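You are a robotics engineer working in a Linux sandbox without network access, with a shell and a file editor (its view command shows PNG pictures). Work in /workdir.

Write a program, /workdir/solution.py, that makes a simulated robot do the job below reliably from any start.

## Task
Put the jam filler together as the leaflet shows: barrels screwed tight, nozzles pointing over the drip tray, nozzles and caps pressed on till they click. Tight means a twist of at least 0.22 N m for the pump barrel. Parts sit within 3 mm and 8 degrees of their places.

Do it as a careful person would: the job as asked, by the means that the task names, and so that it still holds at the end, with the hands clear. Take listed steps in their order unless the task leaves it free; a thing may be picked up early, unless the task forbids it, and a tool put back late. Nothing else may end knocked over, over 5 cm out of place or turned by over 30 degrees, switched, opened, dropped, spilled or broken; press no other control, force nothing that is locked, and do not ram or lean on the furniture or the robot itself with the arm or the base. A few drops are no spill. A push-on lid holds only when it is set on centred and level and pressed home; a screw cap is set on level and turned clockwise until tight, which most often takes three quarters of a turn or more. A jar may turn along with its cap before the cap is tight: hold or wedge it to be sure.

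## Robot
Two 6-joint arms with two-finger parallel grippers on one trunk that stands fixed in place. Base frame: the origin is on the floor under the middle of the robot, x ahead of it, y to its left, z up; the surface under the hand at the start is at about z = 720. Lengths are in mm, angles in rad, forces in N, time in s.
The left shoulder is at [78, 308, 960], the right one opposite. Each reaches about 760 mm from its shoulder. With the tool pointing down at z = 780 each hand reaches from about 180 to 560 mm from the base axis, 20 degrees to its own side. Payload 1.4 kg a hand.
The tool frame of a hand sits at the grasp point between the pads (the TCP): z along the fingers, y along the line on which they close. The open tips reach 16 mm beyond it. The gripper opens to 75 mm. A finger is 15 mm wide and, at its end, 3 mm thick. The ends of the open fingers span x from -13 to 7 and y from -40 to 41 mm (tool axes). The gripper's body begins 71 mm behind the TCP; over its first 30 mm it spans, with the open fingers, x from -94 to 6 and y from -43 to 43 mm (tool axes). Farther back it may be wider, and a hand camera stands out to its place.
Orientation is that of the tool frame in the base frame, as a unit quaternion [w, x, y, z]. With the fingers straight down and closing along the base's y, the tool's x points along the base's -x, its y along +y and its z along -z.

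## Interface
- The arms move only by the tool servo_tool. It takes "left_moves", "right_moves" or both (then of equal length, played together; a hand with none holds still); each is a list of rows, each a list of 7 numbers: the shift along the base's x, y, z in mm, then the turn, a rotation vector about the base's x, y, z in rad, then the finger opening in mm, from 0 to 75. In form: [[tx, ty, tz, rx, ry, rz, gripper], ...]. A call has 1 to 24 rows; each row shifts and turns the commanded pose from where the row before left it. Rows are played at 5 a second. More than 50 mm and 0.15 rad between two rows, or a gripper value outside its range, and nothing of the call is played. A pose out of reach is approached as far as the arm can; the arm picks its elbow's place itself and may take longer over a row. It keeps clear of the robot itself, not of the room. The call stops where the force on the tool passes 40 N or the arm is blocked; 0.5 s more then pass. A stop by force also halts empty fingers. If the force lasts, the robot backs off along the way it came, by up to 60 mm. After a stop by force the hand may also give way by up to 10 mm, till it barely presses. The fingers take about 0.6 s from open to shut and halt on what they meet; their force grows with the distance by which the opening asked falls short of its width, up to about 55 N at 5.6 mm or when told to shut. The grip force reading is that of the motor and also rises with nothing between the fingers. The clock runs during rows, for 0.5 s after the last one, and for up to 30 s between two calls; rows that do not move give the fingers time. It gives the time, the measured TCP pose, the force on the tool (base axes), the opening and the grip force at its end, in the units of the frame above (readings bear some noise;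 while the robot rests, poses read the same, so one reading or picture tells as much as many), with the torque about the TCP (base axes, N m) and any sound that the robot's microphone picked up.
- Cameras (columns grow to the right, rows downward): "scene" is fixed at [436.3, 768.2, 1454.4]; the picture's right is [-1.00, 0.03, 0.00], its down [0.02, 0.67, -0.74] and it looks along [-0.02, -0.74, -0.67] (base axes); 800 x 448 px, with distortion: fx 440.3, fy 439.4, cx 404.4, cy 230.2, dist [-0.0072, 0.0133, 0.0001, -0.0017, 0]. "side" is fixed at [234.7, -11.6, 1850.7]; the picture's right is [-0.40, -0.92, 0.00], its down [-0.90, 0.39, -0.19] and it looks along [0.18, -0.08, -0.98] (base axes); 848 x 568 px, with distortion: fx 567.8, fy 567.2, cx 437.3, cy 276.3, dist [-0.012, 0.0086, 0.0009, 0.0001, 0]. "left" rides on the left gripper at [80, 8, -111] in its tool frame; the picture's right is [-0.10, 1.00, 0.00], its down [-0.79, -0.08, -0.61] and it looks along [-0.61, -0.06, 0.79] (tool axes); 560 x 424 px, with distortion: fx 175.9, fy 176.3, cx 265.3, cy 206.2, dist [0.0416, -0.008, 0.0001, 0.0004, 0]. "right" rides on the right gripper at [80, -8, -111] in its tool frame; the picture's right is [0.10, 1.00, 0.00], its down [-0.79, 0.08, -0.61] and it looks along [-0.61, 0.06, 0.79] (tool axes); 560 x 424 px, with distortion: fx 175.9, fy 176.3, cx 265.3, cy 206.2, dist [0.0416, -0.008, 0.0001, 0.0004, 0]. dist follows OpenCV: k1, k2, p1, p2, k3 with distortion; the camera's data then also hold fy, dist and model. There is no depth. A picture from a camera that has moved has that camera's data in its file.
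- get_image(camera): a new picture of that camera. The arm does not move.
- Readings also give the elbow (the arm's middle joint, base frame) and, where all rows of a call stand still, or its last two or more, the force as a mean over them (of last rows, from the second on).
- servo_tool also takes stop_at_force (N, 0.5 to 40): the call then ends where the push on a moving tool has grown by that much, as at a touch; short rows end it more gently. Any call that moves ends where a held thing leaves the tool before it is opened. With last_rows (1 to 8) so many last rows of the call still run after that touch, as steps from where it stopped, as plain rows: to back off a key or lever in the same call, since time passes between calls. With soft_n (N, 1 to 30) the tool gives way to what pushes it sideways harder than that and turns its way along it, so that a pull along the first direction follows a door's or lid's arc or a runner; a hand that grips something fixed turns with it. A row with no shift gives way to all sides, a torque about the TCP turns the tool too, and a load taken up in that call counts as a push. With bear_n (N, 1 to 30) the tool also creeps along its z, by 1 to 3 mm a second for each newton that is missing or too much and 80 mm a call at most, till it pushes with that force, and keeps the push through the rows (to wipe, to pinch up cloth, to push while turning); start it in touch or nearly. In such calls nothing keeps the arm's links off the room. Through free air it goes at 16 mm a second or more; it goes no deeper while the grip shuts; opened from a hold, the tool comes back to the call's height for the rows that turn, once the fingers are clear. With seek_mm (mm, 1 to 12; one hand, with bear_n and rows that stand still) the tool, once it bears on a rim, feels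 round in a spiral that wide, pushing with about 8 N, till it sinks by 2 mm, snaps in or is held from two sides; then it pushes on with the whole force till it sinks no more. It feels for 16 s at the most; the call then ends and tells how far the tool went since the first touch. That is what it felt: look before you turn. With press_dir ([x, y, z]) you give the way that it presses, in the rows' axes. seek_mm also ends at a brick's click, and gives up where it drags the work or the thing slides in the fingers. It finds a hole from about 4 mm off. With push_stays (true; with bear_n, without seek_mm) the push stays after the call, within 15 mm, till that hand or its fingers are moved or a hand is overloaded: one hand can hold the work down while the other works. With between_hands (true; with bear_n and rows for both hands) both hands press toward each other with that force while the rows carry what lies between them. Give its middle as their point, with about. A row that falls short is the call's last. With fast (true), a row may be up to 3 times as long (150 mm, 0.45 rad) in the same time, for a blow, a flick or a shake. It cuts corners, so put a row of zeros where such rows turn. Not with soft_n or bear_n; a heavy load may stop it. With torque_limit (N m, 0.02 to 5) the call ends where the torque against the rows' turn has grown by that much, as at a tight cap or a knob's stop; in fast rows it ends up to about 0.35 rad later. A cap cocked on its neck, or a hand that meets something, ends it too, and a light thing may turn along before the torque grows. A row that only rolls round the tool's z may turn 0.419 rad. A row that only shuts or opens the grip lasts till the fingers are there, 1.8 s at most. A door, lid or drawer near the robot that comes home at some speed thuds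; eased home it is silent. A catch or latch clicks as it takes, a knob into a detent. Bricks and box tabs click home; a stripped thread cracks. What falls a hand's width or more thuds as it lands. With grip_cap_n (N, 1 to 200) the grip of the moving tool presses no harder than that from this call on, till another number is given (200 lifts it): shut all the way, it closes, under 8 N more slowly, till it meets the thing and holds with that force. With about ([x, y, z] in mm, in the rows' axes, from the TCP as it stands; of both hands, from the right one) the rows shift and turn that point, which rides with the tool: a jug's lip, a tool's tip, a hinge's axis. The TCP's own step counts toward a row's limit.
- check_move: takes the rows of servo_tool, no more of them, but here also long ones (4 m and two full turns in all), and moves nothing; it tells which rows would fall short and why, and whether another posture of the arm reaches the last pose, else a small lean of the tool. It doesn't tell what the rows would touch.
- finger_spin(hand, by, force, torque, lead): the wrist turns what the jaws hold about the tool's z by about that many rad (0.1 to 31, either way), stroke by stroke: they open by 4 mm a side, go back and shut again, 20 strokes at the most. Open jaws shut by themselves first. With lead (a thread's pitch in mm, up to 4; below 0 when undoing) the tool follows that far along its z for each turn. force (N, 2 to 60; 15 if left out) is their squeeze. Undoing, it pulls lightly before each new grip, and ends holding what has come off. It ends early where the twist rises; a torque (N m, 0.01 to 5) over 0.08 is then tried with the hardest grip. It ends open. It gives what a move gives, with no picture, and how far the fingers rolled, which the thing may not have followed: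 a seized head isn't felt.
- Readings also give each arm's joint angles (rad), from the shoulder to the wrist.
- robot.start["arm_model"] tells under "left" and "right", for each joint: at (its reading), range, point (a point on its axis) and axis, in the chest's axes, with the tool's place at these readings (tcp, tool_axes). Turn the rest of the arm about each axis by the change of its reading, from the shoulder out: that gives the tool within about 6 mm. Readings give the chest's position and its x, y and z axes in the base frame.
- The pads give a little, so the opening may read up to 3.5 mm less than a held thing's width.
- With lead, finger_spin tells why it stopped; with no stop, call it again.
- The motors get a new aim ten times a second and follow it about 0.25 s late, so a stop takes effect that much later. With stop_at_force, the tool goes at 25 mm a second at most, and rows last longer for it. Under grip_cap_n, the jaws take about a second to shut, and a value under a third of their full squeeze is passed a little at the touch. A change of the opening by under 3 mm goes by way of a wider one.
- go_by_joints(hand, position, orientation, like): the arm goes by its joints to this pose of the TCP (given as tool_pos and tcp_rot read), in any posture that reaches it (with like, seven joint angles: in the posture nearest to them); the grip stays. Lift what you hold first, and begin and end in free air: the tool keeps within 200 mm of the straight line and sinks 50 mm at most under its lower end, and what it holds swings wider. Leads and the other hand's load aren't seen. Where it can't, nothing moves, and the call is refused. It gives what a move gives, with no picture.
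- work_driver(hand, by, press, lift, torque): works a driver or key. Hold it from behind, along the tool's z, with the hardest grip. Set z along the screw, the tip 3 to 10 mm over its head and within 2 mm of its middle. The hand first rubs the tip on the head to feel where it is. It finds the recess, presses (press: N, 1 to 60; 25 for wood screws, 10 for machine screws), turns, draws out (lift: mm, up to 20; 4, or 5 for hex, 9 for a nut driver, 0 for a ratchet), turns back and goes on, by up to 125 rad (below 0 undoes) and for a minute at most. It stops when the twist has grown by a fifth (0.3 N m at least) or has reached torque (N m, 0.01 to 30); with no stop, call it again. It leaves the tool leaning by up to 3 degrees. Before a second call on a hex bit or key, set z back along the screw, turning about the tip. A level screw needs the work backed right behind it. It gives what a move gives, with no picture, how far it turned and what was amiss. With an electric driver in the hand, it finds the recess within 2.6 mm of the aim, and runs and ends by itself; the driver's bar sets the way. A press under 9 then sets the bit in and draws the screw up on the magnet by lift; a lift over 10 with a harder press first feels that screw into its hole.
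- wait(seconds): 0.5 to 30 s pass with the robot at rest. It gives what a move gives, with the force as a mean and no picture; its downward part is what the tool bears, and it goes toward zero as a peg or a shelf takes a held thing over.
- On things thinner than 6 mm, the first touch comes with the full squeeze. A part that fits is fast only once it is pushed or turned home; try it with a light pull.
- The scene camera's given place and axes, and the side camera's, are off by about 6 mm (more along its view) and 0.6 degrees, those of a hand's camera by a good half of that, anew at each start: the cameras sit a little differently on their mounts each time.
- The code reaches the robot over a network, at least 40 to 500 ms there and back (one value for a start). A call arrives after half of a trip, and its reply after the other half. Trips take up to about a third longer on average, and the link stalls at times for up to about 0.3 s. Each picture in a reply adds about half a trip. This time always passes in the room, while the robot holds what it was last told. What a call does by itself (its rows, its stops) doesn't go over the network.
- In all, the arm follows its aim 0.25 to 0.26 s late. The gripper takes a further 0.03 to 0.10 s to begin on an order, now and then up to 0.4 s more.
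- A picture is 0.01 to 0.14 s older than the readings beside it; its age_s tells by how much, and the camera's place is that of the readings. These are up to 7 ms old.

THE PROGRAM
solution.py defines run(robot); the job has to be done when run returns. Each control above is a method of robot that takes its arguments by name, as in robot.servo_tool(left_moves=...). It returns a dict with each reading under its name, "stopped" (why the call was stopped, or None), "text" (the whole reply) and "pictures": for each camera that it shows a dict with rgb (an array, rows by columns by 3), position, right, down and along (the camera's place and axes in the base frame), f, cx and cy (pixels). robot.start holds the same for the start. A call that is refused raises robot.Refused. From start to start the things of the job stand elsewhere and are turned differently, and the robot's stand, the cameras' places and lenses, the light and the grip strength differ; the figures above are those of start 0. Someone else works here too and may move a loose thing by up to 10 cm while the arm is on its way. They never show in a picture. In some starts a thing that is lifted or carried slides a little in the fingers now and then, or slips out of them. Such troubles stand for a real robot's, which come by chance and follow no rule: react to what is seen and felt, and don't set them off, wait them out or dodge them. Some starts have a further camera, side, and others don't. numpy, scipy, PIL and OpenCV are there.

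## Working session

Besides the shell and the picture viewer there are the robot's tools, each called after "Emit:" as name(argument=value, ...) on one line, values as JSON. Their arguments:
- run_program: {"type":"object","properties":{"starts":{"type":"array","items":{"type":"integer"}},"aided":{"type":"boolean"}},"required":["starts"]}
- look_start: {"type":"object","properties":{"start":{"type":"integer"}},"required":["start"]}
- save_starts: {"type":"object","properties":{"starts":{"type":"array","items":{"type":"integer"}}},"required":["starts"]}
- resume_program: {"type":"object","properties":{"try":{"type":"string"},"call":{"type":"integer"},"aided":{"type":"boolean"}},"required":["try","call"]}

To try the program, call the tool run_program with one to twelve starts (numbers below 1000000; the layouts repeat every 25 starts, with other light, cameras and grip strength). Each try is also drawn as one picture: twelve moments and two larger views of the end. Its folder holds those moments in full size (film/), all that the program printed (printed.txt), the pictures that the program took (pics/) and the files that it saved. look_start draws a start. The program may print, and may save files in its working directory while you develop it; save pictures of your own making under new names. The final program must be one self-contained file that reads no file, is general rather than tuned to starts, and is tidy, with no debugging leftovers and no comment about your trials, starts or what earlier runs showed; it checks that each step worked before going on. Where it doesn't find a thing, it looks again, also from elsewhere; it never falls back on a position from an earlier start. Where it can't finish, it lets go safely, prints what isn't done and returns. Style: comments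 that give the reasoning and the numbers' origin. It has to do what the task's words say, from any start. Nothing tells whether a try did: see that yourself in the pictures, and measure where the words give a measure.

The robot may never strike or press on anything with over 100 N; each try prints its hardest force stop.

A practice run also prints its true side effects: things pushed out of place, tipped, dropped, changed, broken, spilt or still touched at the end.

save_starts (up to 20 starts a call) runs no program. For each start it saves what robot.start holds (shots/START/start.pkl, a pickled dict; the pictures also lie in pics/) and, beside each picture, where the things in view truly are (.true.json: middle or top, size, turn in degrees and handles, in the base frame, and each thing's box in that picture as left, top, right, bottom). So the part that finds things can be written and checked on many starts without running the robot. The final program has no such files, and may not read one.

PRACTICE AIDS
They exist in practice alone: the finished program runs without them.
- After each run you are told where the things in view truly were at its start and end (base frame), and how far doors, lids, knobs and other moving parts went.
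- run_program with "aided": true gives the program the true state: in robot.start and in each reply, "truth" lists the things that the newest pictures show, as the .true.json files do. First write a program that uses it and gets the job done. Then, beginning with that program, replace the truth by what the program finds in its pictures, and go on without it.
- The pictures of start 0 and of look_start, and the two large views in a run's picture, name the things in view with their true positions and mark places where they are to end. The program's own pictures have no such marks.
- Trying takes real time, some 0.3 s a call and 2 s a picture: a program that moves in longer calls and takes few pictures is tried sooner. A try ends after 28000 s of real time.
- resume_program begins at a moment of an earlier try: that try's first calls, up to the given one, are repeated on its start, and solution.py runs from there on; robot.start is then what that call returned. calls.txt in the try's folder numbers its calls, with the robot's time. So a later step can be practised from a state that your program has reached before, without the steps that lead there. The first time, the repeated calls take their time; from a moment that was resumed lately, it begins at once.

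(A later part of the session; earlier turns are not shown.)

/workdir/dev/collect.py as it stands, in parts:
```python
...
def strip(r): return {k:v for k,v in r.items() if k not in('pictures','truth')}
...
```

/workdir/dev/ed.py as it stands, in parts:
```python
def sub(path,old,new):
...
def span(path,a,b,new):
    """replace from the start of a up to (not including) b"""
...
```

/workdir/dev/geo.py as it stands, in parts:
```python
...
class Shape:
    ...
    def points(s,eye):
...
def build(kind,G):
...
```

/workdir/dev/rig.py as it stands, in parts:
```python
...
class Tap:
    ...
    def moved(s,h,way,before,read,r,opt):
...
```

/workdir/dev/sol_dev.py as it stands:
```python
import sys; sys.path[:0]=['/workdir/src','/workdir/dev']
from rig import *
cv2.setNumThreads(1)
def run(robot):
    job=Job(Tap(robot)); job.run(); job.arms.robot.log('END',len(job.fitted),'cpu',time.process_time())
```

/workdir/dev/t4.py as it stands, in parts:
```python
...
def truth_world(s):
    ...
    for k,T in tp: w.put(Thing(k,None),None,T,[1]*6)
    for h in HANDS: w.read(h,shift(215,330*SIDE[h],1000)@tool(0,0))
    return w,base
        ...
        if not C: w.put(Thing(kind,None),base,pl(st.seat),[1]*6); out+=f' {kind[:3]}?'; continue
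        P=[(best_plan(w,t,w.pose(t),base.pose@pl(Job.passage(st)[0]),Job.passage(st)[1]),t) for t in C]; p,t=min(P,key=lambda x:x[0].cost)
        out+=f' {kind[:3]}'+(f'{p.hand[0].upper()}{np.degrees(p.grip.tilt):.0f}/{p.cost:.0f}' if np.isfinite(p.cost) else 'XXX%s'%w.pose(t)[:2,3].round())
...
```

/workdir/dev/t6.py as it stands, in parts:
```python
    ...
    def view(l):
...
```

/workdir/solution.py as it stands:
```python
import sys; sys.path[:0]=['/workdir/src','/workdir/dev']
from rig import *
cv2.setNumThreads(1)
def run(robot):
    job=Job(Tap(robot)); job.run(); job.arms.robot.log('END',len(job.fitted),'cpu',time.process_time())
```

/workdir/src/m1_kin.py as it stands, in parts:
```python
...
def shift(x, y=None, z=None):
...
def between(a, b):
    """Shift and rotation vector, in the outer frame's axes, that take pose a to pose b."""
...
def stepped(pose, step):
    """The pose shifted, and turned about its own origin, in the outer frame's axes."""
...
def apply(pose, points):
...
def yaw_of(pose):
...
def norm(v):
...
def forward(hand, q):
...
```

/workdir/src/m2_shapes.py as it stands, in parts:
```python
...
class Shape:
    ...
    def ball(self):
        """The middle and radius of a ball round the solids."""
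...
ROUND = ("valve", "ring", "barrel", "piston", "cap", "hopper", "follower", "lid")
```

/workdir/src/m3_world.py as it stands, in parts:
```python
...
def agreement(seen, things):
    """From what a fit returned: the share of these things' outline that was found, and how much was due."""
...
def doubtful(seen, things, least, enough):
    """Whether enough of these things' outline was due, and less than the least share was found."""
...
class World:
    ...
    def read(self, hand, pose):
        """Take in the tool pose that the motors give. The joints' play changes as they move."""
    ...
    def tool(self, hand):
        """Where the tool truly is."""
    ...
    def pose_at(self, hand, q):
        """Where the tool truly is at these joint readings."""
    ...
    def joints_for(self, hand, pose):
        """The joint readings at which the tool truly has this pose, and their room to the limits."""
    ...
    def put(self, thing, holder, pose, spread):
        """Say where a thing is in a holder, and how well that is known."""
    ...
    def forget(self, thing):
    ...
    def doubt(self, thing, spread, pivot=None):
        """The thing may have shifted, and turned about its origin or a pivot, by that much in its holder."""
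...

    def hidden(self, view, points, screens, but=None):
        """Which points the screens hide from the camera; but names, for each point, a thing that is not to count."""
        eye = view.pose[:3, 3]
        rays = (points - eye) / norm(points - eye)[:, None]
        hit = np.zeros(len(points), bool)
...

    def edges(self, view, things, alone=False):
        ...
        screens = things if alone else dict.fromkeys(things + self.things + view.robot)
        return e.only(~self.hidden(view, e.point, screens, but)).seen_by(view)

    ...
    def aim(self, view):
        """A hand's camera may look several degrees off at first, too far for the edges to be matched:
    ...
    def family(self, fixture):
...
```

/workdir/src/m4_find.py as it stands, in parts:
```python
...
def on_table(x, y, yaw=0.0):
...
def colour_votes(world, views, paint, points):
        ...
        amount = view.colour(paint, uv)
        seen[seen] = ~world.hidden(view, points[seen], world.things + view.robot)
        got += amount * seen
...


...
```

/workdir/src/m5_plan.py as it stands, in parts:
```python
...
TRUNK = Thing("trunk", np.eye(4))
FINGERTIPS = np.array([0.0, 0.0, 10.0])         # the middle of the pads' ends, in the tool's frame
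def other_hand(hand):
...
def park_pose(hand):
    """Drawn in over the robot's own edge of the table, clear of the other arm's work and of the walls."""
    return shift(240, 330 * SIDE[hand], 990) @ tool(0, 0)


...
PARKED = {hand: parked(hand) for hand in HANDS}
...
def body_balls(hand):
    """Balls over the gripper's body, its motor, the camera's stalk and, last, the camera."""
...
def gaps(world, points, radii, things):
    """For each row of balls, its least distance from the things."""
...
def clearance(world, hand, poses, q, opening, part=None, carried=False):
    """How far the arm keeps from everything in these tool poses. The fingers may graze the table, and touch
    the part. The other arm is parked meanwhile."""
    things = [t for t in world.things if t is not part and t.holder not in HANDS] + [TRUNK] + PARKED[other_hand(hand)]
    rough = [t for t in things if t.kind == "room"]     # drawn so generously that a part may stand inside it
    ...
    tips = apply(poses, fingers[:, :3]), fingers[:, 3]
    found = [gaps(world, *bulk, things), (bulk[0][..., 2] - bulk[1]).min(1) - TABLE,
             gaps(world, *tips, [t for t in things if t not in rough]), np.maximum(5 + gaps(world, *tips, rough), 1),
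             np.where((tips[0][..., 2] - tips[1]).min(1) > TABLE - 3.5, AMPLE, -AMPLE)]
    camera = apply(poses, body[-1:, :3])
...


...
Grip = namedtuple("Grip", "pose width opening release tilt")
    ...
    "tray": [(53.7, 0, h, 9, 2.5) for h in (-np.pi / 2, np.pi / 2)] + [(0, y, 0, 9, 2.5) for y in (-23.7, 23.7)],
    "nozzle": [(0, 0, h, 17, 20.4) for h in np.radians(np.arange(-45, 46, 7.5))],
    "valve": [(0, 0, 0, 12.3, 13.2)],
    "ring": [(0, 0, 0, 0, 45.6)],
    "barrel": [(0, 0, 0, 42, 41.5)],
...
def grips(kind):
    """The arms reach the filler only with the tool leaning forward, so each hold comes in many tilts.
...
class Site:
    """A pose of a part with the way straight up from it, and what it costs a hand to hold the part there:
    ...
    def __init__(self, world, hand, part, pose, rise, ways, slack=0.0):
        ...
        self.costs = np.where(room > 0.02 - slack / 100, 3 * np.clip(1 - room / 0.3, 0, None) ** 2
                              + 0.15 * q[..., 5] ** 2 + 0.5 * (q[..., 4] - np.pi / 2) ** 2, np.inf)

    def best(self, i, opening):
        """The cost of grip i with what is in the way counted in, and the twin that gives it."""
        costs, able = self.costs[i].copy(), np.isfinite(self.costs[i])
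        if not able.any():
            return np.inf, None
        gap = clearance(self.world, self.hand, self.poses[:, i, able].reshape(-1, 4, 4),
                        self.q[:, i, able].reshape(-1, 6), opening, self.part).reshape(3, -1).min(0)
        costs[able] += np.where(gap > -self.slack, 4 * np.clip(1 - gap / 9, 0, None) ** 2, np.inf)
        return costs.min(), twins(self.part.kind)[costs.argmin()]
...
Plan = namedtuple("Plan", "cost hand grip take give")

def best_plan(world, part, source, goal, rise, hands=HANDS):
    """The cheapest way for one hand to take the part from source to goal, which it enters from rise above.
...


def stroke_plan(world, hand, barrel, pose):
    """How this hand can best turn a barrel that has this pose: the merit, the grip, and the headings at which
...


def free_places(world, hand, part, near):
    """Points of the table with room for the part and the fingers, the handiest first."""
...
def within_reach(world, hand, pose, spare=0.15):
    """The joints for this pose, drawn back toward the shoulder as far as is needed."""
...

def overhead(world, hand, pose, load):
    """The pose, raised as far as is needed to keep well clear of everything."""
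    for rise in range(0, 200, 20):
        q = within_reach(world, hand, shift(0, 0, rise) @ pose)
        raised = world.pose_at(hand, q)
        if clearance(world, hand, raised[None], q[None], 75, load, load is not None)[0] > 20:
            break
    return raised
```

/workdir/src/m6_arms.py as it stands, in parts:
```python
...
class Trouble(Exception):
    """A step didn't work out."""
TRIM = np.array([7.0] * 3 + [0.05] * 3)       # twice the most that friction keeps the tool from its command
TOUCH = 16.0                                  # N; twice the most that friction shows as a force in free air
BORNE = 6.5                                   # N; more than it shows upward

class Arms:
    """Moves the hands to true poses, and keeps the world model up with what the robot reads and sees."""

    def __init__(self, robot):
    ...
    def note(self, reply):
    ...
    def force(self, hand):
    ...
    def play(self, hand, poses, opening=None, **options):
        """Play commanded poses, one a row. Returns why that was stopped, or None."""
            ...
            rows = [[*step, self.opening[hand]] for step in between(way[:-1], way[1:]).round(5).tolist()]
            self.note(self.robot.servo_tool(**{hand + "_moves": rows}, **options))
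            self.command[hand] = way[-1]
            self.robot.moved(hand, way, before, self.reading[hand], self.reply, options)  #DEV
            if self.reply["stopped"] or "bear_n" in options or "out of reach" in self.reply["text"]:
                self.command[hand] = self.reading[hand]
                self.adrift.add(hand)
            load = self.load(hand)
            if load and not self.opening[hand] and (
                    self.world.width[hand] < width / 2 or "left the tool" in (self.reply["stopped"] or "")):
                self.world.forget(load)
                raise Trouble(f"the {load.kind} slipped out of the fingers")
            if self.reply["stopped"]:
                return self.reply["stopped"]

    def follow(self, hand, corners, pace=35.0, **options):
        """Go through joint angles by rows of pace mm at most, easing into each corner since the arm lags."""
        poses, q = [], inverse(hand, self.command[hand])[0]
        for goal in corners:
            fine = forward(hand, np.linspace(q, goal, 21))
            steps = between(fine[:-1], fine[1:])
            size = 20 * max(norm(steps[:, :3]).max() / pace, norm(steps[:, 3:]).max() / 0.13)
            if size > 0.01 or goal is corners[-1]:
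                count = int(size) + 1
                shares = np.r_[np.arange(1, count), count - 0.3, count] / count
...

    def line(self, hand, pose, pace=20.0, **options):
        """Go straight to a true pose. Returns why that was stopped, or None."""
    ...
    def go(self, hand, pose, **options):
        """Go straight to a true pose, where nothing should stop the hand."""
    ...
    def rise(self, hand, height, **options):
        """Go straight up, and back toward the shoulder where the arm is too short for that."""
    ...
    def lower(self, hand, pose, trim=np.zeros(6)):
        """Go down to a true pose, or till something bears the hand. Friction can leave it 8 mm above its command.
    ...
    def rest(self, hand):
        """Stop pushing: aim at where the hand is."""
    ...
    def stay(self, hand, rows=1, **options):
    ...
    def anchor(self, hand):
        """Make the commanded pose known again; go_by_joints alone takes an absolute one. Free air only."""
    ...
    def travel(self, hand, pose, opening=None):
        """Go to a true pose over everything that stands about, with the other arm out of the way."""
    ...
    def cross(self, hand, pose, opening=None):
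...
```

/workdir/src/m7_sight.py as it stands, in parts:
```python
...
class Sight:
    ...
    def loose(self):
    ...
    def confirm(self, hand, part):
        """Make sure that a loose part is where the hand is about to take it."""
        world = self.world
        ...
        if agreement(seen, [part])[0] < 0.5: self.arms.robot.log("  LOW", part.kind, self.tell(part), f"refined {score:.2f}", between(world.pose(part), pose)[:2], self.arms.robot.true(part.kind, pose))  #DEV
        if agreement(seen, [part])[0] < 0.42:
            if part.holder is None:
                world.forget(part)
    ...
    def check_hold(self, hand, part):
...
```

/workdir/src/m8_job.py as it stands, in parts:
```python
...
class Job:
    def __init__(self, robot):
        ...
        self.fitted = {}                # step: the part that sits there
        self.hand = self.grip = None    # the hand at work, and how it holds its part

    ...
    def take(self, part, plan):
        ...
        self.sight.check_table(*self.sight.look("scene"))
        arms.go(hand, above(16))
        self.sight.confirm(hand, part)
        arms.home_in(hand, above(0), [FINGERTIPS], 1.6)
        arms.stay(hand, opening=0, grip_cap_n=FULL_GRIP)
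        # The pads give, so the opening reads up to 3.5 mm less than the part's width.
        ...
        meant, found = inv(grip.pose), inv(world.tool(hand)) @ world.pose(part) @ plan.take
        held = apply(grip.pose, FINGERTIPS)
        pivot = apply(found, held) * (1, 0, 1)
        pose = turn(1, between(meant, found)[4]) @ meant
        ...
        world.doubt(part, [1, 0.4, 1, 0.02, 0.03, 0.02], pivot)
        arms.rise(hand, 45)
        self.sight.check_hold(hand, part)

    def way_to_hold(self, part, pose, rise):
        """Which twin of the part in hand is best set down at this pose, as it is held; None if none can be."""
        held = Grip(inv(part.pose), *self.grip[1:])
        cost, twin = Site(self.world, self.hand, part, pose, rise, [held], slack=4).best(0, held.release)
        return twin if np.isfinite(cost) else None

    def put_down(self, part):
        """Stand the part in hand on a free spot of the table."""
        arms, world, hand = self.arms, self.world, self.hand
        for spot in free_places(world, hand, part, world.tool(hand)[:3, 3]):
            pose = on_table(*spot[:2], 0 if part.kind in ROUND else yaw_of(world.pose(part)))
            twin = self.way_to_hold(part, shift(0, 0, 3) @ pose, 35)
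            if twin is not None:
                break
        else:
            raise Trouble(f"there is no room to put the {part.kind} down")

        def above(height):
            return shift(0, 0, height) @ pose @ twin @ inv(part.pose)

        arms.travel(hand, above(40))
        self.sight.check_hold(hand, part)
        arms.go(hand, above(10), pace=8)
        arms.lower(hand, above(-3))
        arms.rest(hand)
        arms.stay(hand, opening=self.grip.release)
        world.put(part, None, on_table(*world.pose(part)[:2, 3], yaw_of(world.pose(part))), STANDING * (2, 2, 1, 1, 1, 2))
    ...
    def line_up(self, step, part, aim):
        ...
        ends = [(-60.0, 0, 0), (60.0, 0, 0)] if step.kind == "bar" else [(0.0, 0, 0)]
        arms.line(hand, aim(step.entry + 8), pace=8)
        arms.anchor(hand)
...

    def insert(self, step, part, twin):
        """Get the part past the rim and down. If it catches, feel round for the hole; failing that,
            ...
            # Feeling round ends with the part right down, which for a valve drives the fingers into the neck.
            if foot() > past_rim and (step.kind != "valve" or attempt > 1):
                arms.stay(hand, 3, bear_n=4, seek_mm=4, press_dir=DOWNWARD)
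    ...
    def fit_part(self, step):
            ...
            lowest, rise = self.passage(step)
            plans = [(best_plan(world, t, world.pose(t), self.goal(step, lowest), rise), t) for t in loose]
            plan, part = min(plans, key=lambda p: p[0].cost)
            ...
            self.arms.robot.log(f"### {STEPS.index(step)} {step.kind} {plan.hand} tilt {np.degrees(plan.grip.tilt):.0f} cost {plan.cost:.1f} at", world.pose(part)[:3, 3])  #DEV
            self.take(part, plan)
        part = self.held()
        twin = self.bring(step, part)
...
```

```bash
cd /workdir/dev; export OMP_NUM_THREADS=1 OPENBLAS_NUM_THREADS=1; cat > /tmp/e2.py <<'EOF'
import sys; sys.path.insert(0,'/workdir/dev')
from ed import *
# --- hidden takes an eye
span('m3_world.py','''    def hidden(self, view, points''','''        rays = (points''','''    def hidden(self, eye, points, screens, but=None):
        """Which points the screens hide from the eye; but names, for each point, a thing that is not to count."""
''')
sub('m3_world.py','self.hidden(view, e.point','self.hidden(view.pose[:3, 3], e.point')
sub('m4_find.py','world.hidden(view, points[seen]','world.hidden(view.pose[:3, 3], points[seen]')
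# --- planning
sub('m5_plan.py','''    return shift(240, 330 * SIDE[hand], 990) @ tool(0, 0)''','''    return shift(240, 400 if hand == "left" else -330, 990) @ tool(0, 0)''')
sub('m5_plan.py','''    the part. The other arm is parked meanwhile."""
    things = [t for t in world.things if t is not part and t.holder not in HANDS] + [TRUNK] + PARKED[other_hand(hand)]''',
'''    the part. The other arm is parked meanwhile, and the robot won't come within some 30 mm of it."""
    things = [t for t in world.things if t is not part and t.holder not in HANDS] + [TRUNK]''')
sub('m5_plan.py','''    found = [gaps(world, *bulk, things), (bulk[0][..., 2] - bulk[1]).min(1) - TABLE,
''','''    found = [gaps(world, *bulk, things), (bulk[0][..., 2] - bulk[1]).min(1) - TABLE,
             gaps(world, bulk[0], bulk[1] + 30, PARKED[other_hand(hand)]),
''')
sub('m5_plan.py','''[(0, 0, h, 17, 20.4) for h''','''[(0, 0, h, 19.5, 20.4) for h''')
sub('m5_plan.py','''"ring": [(0, 0, 0, 0, 45.6)]''','''"ring": [(0, 0, 0, 0.8, 45.6)]''')
sub('m5_plan.py','''                              + 0.15 * q[..., 5] ** 2 + 0.5 * (q[..., 4] - np.pi / 2) ** 2, np.inf)
''','''                              + 0.15 * q[..., 5] ** 2 + 0.5 * (q[..., 4] - np.pi / 2) ** 2
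                              + 6 * np.clip(0.85 - q[..., 2], 0, None) ** 2, np.inf)

    def blind(self):
        """For each grip and twin, the share of the way down on which the hand's camera can't see the part."""
        eyes = apply(self.poses, body_balls(self.hand)[-1:, :3]).reshape(-1, 3)
        others = [t for t in self.world.things if t not in (self.part, self.part.holder) and t.kind != "room"]
        middle = apply(self.world.pose(self.part), self.part.shape.ball[0])
        return self.world.hidden(middle, eyes, others).reshape(self.poses.shape[:3]).mean(0)
''')
span('m5_plan.py','''def best_plan(''','''def stroke_plan(''','''def best_plan(world, part, goal, rise, failed=()):
    """The cheapest way for one hand to take the part to the goal, which it enters from rise above.
    Setting down counts more than taking up, an upright tool sees and presses better than a leaning one,
    and what is like the plans that failed is shunned."""
    ways, tries, best = grips(part.kind), [], Plan(np.inf, None, None, None, None)
    for hand in HANDS:
        take, give = Site(world, hand, part, world.pose(part), 50, ways), Site(world, hand, part, goal, rise, ways)
        take.costs += 3 * take.blind()
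        for i, grip in enumerate(ways):
            own = 2.5 * grip.tilt ** 2 + sum(0.3 + 0.6 * (abs(p.grip.tilt - grip.tilt) < 0.05) for p in failed if p.hand == hand)
            tries.append((own + take.costs[i].min() + 1.5 * give.costs[i].min(), own, i, take, give))
    for least, own, i, take, give in sorted(tries, key=lambda t: t[0]):
        if least >= best.cost:
            break
        (a, first), (b, second) = take.best(i, ways[i].opening), give.best(i, ways[i].release)
        if own + a + 1.5 * b < best.cost:
            best = Plan(own + a + 1.5 * b, take.hand, ways[i], first, second)
    return best


''')
span('m5_plan.py','''def overhead(''',None,'''def overhead(world, hand, pose, load):
    """The pose, raised as far as that keeps the arm clearer of everything and it still reaches."""
    rises = np.arange(0, 140, 20)
    q = np.array([within_reach(world, hand, shift(0, 0, rise) @ pose) for rise in rises])
    poses = world.pose_at(hand, q)
    gap = np.minimum(clearance(world, hand, poses, q, 75, load, load is not None), 20)
    return poses[np.argmax(gap - 0.1 * rises - 100 * (world.joints_for(hand, poses)[1] < 0))]
''')
# --- arms
span('m6_arms.py','''            self.note(self.robot.servo_tool(''','''    def follow(''','''            try:
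                self.note(self.robot.servo_tool(**{hand + "_moves": rows}, **options))
            except self.robot.Refused as refusal:
                raise Trouble(f"a move of the {hand} hand was refused: {refusal}") from None
            self.command[hand] = way[-1]
            self.robot.moved(hand, way, before, self.reading[hand], self.reply, options)  #DEV
            short = "out of reach" in self.reply["text"]
            if short: self.robot.log("   short", [l for l in self.reply["text"].split("\\n") if "out of reach" in l][0][-110:])  #DEV
            if self.reply["stopped"] or short or "bear_n" in options:
                self.command[hand] = self.reading[hand]
                self.adrift.add(hand)
            load = self.load(hand)
            if load and not self.opening[hand] and (
                    self.world.width[hand] < width / 2 or "left the tool" in (self.reply["stopped"] or "")):
                self.world.forget(load)
                raise Trouble(f"the {load.kind} slipped out of the fingers")
            if self.reply["stopped"]:
                return self.reply["stopped"]
            if short:
                return "out of reach" if norm((fine[-1] - self.reading[hand])[:3, 3]) > 10 else None

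''')
span('m6_arms.py','''    def line(''','''    def go(''','''    def aim_for(self, hand, pose):
        """The command that brings the tool to a true pose."""
        q, room = self.world.joints_for(hand, pose)
        if room < -0.12:
            raise Trouble(f"the {hand} hand can't reach there")
        return forward(hand, q)

    def line(self, hand, pose, pace=20.0, **options):
        """Go straight to a true pose. Returns why that was stopped, or None."""
        start = self.command[hand]
        step = between(start, self.aim_for(hand, pose))
        count = int(max(norm(step[:3]) / pace, norm(step[3:]) / 0.1)) + 1
        return self.play(hand, [stepped(start, step * (i + 1) / count) for i in range(count)], **options)

    def home_in(self, hand, pose, points, tolerance, trim=np.zeros(6)):
        """Bring these points of the tool to where the pose has them. Friction leaves the joints 2 to 4 mm
        short, and they jump as far when reversed, so small corrections only hunt. But the same way down
        ends within 0.5 mm of the same spot: the hand comes down anew each time, its command trimmed
        by most of the last miss. Returns the trim, which also holds for the way further down."""
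        for _ in range(6):
            way = [self.aim_for(hand, shift(0, 0, height) @ stepped(pose, trim)) for height in (12, 8, 4, 0)]
            if self.play(hand, way) or norm(self.force(hand)) > TOUCH:
                raise Trouble(f"the {hand} hand met something")
            now = self.world.tool(hand)
            miss = apply(pose, points) - apply(now, points)
            borne = self.force(hand)[2] > BORNE
            if borne:
                miss[:, 2] = 3
            spin = 0.6 * between(now, pose)[3:]
            lever = pose[:3, :3] @ np.mean(points, 0)
            trim = np.clip(trim + np.r_[0.8 * miss.mean(0) - np.cross(spin, lever), spin], -TRIM, TRIM)
            self.robot.log("     .", miss.round(1).tolist(), "borne" if borne else "") if VERBOSE else 0  #DEV
            if norm(miss[:, :2]).max() < tolerance and np.abs(miss[:, 2]).max() < 2:
                break
        self.robot.log("    home", _ + 1, miss.round(1).tolist(), trim[:3], f"q3 {self.world.joints[hand][2]:.2f}")  #DEV
        return trim

''')
sub('m6_arms.py','''

class Arms:''','''VERBOSE = True  #DEV


class Arms:''')
# --- sight
sub('m7_sight.py','''        """Make sure that a loose part is where the hand is about to take it."""''','''        """Make sure, as far as it shows, that a loose part is where the hand is about to take it."""''')
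sub('m7_sight.py','''        if agreement(seen, [part])[0] < 0.42:
''','''        if not seen or doubtful(seen, [part], 0.42, 8):
''')
# --- job
sub('m8_job.py','''        arms.go(hand, above(16))
        self.sight.confirm(hand, part)
        arms.home_in(hand, above(0), [FINGERTIPS], 1.6)
''','''        arms.go(hand, above(30))
        trim = arms.home_in(hand, above(16), [FINGERTIPS], 3)
        self.sight.confirm(hand, part)
        arms.home_in(hand, above(0), [FINGERTIPS], 1.6, trim)
''')
sub('m8_job.py','''        held = apply(grip.pose, FINGERTIPS)
''','''        held, stand, gripped = apply(grip.pose, FINGERTIPS), (part.holder, part.pose), world.tool(hand)
''')
sub('m8_job.py','''        arms.rise(hand, 45)
        self.sight.check_hold(hand, part)

    def way_to_hold''','''        arms.rise(hand, 45)
        seen = self.sight.check_hold(hand, part)
        rack = stand[0]
        if rack: arms.robot.log("   out of rack", arms.force(hand), "%.2f/%.0f" % agreement(seen, world.family(rack)), between(meant, part.pose) * (1, 1, 1, 57, 57, 57))  #DEV
        # The rack stands loose. If it comes along, the hand bears some 5 N more and the picture doesn't match.
        if rack and (arms.force(hand)[2] < -4.5 and agreement(seen, world.family(rack))[0] < 0.5
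                     or doubtful(seen, world.family(rack), 0.3, 30)):
            arms.lower(hand, gripped)
            if world.tool(hand)[2, 3] < gripped[2, 3] + 5:      # else the part stands on the rim, so it was out
                arms.rest(hand)
                arms.stay(hand, opening=grip.opening)
                world.put(part, *stand, SEATED)
                world.doubt(rack, STANDING * (4, 4, 0, 0, 0, 2))
                raise Trouble(f"the {part.kind} doesn't come out of the rack")
            arms.rise(hand, 45)

    def way_to_hold''')
span('m8_job.py','''    def way_to_hold(''','''        arms.travel(hand, above(40))''','''    def way_to_hold(self, part, pose, rise):
        """Which twin of the part in hand is best set down at this pose, as it is held; None if none can be."""
        held = Grip(inv(part.pose), *self.grip[1:])
        cost, twin = Site(self.world, self.hand, part, pose, rise, [held], slack=4).best(0, held.release)
        return twin if np.isfinite(cost) else None

    def spot_for(self, part):
        """A free spot of the table for the part in hand. If it has slid so that none will do, the plan is
        made as if it hadn't; the hand goes down only till it is borne."""
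        world = self.world
        for part.pose in part.pose, inv(self.grip.pose):
            for spot in free_places(world, self.hand, part, world.tool(self.hand)[:3, 3]):
                pose = on_table(*spot[:2], 0 if part.kind in ROUND else yaw_of(world.pose(part)))
                twin = self.way_to_hold(part, shift(0, 0, 3) @ pose, 35)
                if twin is not None:
                    return pose @ twin
        raise Trouble(f"there is no room to put the {part.kind} down")

    def put_down(self, part):
        """Stand the part in hand on the table."""
        arms, world, hand, spot = self.arms, self.world, self.hand, self.spot_for(part)

        def above(height):
            return shift(0, 0, height) @ spot @ inv(part.pose)

''')
span('m8_job.py','''        arms.line(hand, aim(step.entry + 8), pace=8)''','''    def insert(''','''        arms.line(hand, aim(step.entry + 16), pace=8)
        arms.anchor(hand)
        trim = arms.home_in(hand, aim(step.entry + 8), apply(part.pose, ends), 4)
        self.sight.check_filler(self.sight.check_hold(hand, part))
        trim = arms.home_in(hand, aim(step.entry + 4), apply(part.pose, ends), 1.5, trim)
        self.sight.check_hold(hand, part)
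        self.report("by hand", step, part)  #DEV
        return arms.home_in(hand, aim(step.entry + 4), apply(part.pose, ends), 0.7, trim)

''')
sub('m8_job.py','''and (step.kind != "valve" or attempt > 1):''','''and step.kind != "valve":''')
sub('m8_job.py','''(best_plan(world, t, world.pose(t), self.goal(step, lowest), rise), t)''','''(best_plan(world, t, self.goal(step, lowest), rise, self.tried[step]), t)''')
sub('m8_job.py','''            self.take(part, plan)
''','''            self.tried[step].append(plan)
            self.take(part, plan)
''')
sub('m8_job.py','''        self.hand = self.grip = None ''','''        self.tried = {step: [] for step in STEPS}       # step: the plans made for it so far
        self.hand = self.grip = None ''')
sub('/workdir/dev/t4.py','best_plan(w,t,w.pose(t),','best_plan(w,t,')
sub('/workdir/dev/t4.py',"w.read(h,shift(215,330*SIDE[h],1000)@tool(0,0))","w.read(h,park_pose(h))")
EOF
python /tmp/e2.py && python lint.py; grep -n "\.hidden(" *.py ../src/*.py | cut -c1-120; python t4.py $(seq 0 24) | cut -c1-230
```

```text
unused local .0 in genexpr
unused local uv in gradient
unused local .0 in genexpr
unused local .0 in genexpr
unused local seen in agreement
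unused local .0 in genexpr
unused local due in fit
unused local got in fit
unused local .0 in genexpr
unused local fixture in family
unused local world in by_colour
unused local views in by_colour
unused local .0 in genexpr
unused local .0 in genexpr
unused local frames in parked
unused local opening in finger_balls
unused local y in finger_balls
unused local .0 in genexpr
unused local hang in route
unused local floor in route
unused local .0 in genexpr
unused local .0 in genexpr
unused local pose in overhead
unused local .0 in genexpr
unused local start in play
unused local kind in known
unused local .0 in genexpr
unused local .0 in genexpr
unused local kind in seated
unused local at in seated
unused local lowest in fit_part
unused local rise in fit_part
unused local .0 in genexpr
unused globals ['Job', 'parked']
unused methods ['run'] unused attrs ['labels', 'last', 'rgb']
unknown []
../src/m3_world.py:368:        return e.only(~self.hidden(view.pose[:3, 3], e.point, screens, but)).seen_by(view)
../src/m4_find.py:49:        seen[seen] = ~world.hidden(view.pose[:3, 3], points[seen], world.things + view.robot)
../src/m5_plan.py:147:        return self.world.hidden(middle, eyes, others).reshape(self.poses.shape[:3]).mean(0)
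0 [515. -50.] traR0/2 nozR30/1 nozR35/1 valL40/4 valL50/4 rinL20/2 rinL35/3 barL20/0 barR40/1 pisL25/1 pisL40/2 barR25/1 capL25/1 capR15/1 hopR35/1 folR40/1 lidL45/2 [11s]
1 [515. -50.] traR0/1 nozR30/1 nozR35/1 valL20/2 valL35/3 rinL20/2 rinR30/3 barL20/0 barL40/1 pisL25/1 pisL40/2 barR35/2 capL25/1 capR15/1 hopR35/1 folR40/1 lidL45/2 [14s]
2 [515.   0.] traR0/1 nozR30/1 nozR35/1 valL20/2 valL40/4 rinL15/2 rinL30/3 barL15/0 barL30/1 pisL25/1 pisL35/2 barR30/1 capL20/1 capR20/1 hopR40/1 folL45/2 lidL40/1 [15s]
3 [515.   0.] traR0/1 nozR30/1 nozR35/1 valL15/2 valL30/3 rinL15/2 rinL30/3 barL15/0 barL30/1 pisL20/1 pisR50/3 barR30/1 capL20/1 capR20/1 hopR40/1 folR45/2 lidL40/1 [13s]
4 [515. -50.] traR0/1 nozR30/1 nozR35/1 valL20/2 valL35/3 rinR20/2 rinL35/3 barL20/0 barL40/1 pisL40/2 pisL45/2 barR25/1 capL25/1 capR15/1 hopR35/1 folR40/1 lidL45/2 [13s]
5 [465. -50.] traR0/1 nozR30/1 nozR35/1 valL10/2 valR0/2 rinL10/2 rinL25/3 barL15/0 barL35/1 pisL20/1 pisL35/2 barR20/1 capR20/1 capR25/1 hopR20/0 folR30/1 lidL40/1 [22s]
6 [465. 150.] traR20/2 nozL30/1 nozR30/1 valL0/2 valL5/2 rinL0/2 rinL10/2 barL0/0 barL5/0 pisL10/1 pisL30/2 barL15/1 capL5/0 capL20/1 hopL45/2 folL20/0 lidL20/0 [19s]
7 [465. -50.] traR0/1 nozR30/1 nozR35/1 valL10/2 valL30/3 rinL10/2 rinR0/2 barL15/0 barL35/1 pisL20/1 pisL35/2 barR20/1 capL20/1 capR10/0 hopR20/0 folR30/1 lidL40/1 [23s]
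8 [515.  50.] traR5/2 nozR30/1 nozR35/1 valL10/2 valL20/2 rinL10/2 rinL20/2 barL10/0 barL25/0 pisL20/1 pisL50/3 barL25/1 capL15/1 capL30/1 hopR45/2 folR50/3 lidL35/1 [13s]
9 [465.  50.] traR0/2 nozR30/1 nozL40/2 valL0/2 valR10/2 rinL0/2 rinL10/2 barL5/0 barL15/0 pisL10/1 pisL35/2 barL20/1 capL10/0 capR20/1 hopR35/1 folL30/1 lidL30/1 [20s]
10 [515.   0.] traR0/1 nozR30/1 nozR35/1 valL15/2 valL30/3 rinL35/3 rinL30/4 barL15/0 barL30/1 pisL20/1 pisL45/2 barR40/2 capL20/1 capR20/1 hopR40/1 folL45/2 lidL40/1 [13s]
11 [465.   0.] traR0/1 nozR30/1 nozR35/1 valL5/2 valR5/2 rinL5/2 rinL20/2 barL10/0 barL25/0 pisL15/1 pisR40/2 barR25/1 capL15/1 capR15/1 hopR30/1 folR35/1 lidL35/1 [20s]
12 [515. 100.] traL10/2 nozR30/1 nozL40/2 valL20/2 valL40/3 rinL5/2 rinL30/3 barL10/0 barL20/0 pisL35/2 pisL50/3 barL20/0 capL15/1 capR30/1 hopR50/2 folL35/1 lidL35/1 [10s]
13 [ 465. -100.] traR0/1 nozR30/1 nozR35/1 valR15/2 valL35/3 rinL15/2 rinL35/3 barL20/0 barR25/0 pisL25/1 pisR25/1 barR15/1 capR15/1 capR25/1 hopR20/0 folR25/0 lidL45/2 [17s]
14 [465. 150.] traR10/2 nozL30/1 nozR30/1 valL0/2 valL5/2 rinL0/2 rinL0/2 barL0/0 barL20/0 pisL30/2 pisL35/2 barL15/1 capL5/0 capL10/0 hopR50/2 folL20/0 lidL25/0 [16s]
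15 [465. 100.] traR0/2 nozL30/1 nozR30/1 valL0/2 valL30/3 rinL0/2 rinL5/2 barL5/0 barL10/0 pisL10/1 pisL20/1 barL15/1 capL10/0 capL15/1 hopR40/1 folR45/2 lidL25/0 [16s]
16 [465.  50.] traR0/2 nozR30/1 nozL35/1 valL0/2 valL15/2 rinL0/2 rinL10/2 barL5/0 barL25/0 pisL10/1 pisL20/1 barL20/1 capL10/0 capR20/1 hopR35/1 folL30/1 lidL30/1 [17s]
17 [515. 100.] traL0/2 nozR30/1 nozL35/1 valL5/2 valL30/3 rinL5/2 rinL40/3 barL10/0 barL20/0 pisL15/1 pisL35/2 barL25/1 capL15/1 capL25/1 hopR50/2 folL50/4 lidL35/1 [10s]
18 [465.   0.] traR0/2 nozR30/1 nozR35/1 valL5/2 valL20/2 rinL5/2 rinL35/6 barL10/0 barL25/0 pisL15/1 pisR45/2 barR25/1 capL15/1 capL25/1 hopR30/1 folR35/1 lidL35/1 [18s]
19 [465.   0.] traR0/2 nozR30/1 nozR35/1 valL20/2 valL35/3 rinL5/2 rinL20/2 barL10/0 barL25/0 pisL15/1 pisL30/2 barL25/1 capL15/1 capR15/1 hopR30/1 folR35/1 lidL35/1 [20s]
20 [515.   0.] traR0/1 nozR30/1 nozR35/1 valL15/2 valXXX[676.   3.] rinL15/2 rinL30/3 barL20/0 barL40/1 pisL20/1 pisL40/2 barL30/1 capL20/1 capR20/1 hopR40/1 folL45/2 lidL40/1 [14s]
21 [515.  50.] traR0/1 nozR30/1 nozR35/1 valL35/3 valL40/3 rinL10/2 rinL20/2 barL15/0 barL25/0 pisL20/1 pisL40/2 barL35/2 capL15/1 capR25/1 hopR45/2 folR50/3 lidL35/1 [13s]
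22 [565.  50.] traR10/2 nozR30/1 nozR35/1 valL20/2 valL30/3 rinL20/2 rinL30/3 barL30/1 barL55/2 pisL25/1 pisL50/3 barL35/1 capL25/1 capR35/1 hopR55/2 folR55/6 lidL45/2 [10s]
23 [465.   0.] traR0/1 nozR30/1 nozR35/1 valL5/2 valL30/3 rinL5/2 rinL20/2 barL10/0 barL25/0 pisL15/1 pisL40/2 barR25/1 capR25/1 capR35/1 hopR30/1 folR35/1 lidL35/1 [16s]
24 [465.   0.] traR0/2 nozR30/1 nozR35/1 valL5/2 valL35/3 rinL5/2 rinR25/2 barL10/0 barL25/0 pisL15/1 pisL35/2 barL25/1 capL15/1 capR15/1 hopR30/1 folR35/1 lidL35/1 [18s]
```

```bash
cd /workdir/dev; cat > build.py <<'EOF'
"""join the modules into one file: python build.py OUT"""
import glob,re,sys
HEAD='''"""Puts the jam filler together.

The leaflet's order is: drip tray, nozzles, valves, sealing rings, barrels, pistons, cross bar, caps,
hopper, follower, lid. Every fit has about a millimetre of play, while the arms' readings are off by
several millimetres and degrees. So one Kalman filter holds the arms' errors, the cameras' places and the
pose of every thing, and each picture updates it by matching the outlines of simple models of the parts.
Lengths are in mm, angles in rad, forces in N; poses are 4 x 4 matrices in the robot's base frame.
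"""
from collections import namedtuple
from contextlib import suppress
from functools import cached_property, lru_cache

import cv2
import numpy as np
from scipy.spatial import ConvexHull
from scipy.spatial.transform import Rotation
'''
parts=[]
for f in sorted(glob.glob('/workdir/src/m?_*.py')):
    L=[l for l in open(f).read().split('\n') if '#DEV' not in l and not re.match(r'(import|from) ',l)]
    parts.append('\n'.join(L).strip('\n'))
s=HEAD+'\n'+'\n\n\n'.join(parts)+'\n\n\ndef run(robot):\n    Job(robot).run()\n'
s=re.sub(r',\n\s+\)\)\n','))\n',s)
s=re.sub(r'\n\n\n+(    )',r'\n\n\1',s); s=re.sub(r'\n{4,}','\n\n\n',s)
compile(s,'solution.py','exec'); open(sys.argv[1],'w').write(s); print(len(s.split('\n')),'lines; longest',max(map(len,s.split('\n'))))
EOF
python build.py /tmp/sol.py; grep -n "robot\.log\|report\|\.tell\|VERBOSE" /tmp/sol.py; cp sol_dev.py ../solution.py
```

```text
2120 lines; longest 129
```

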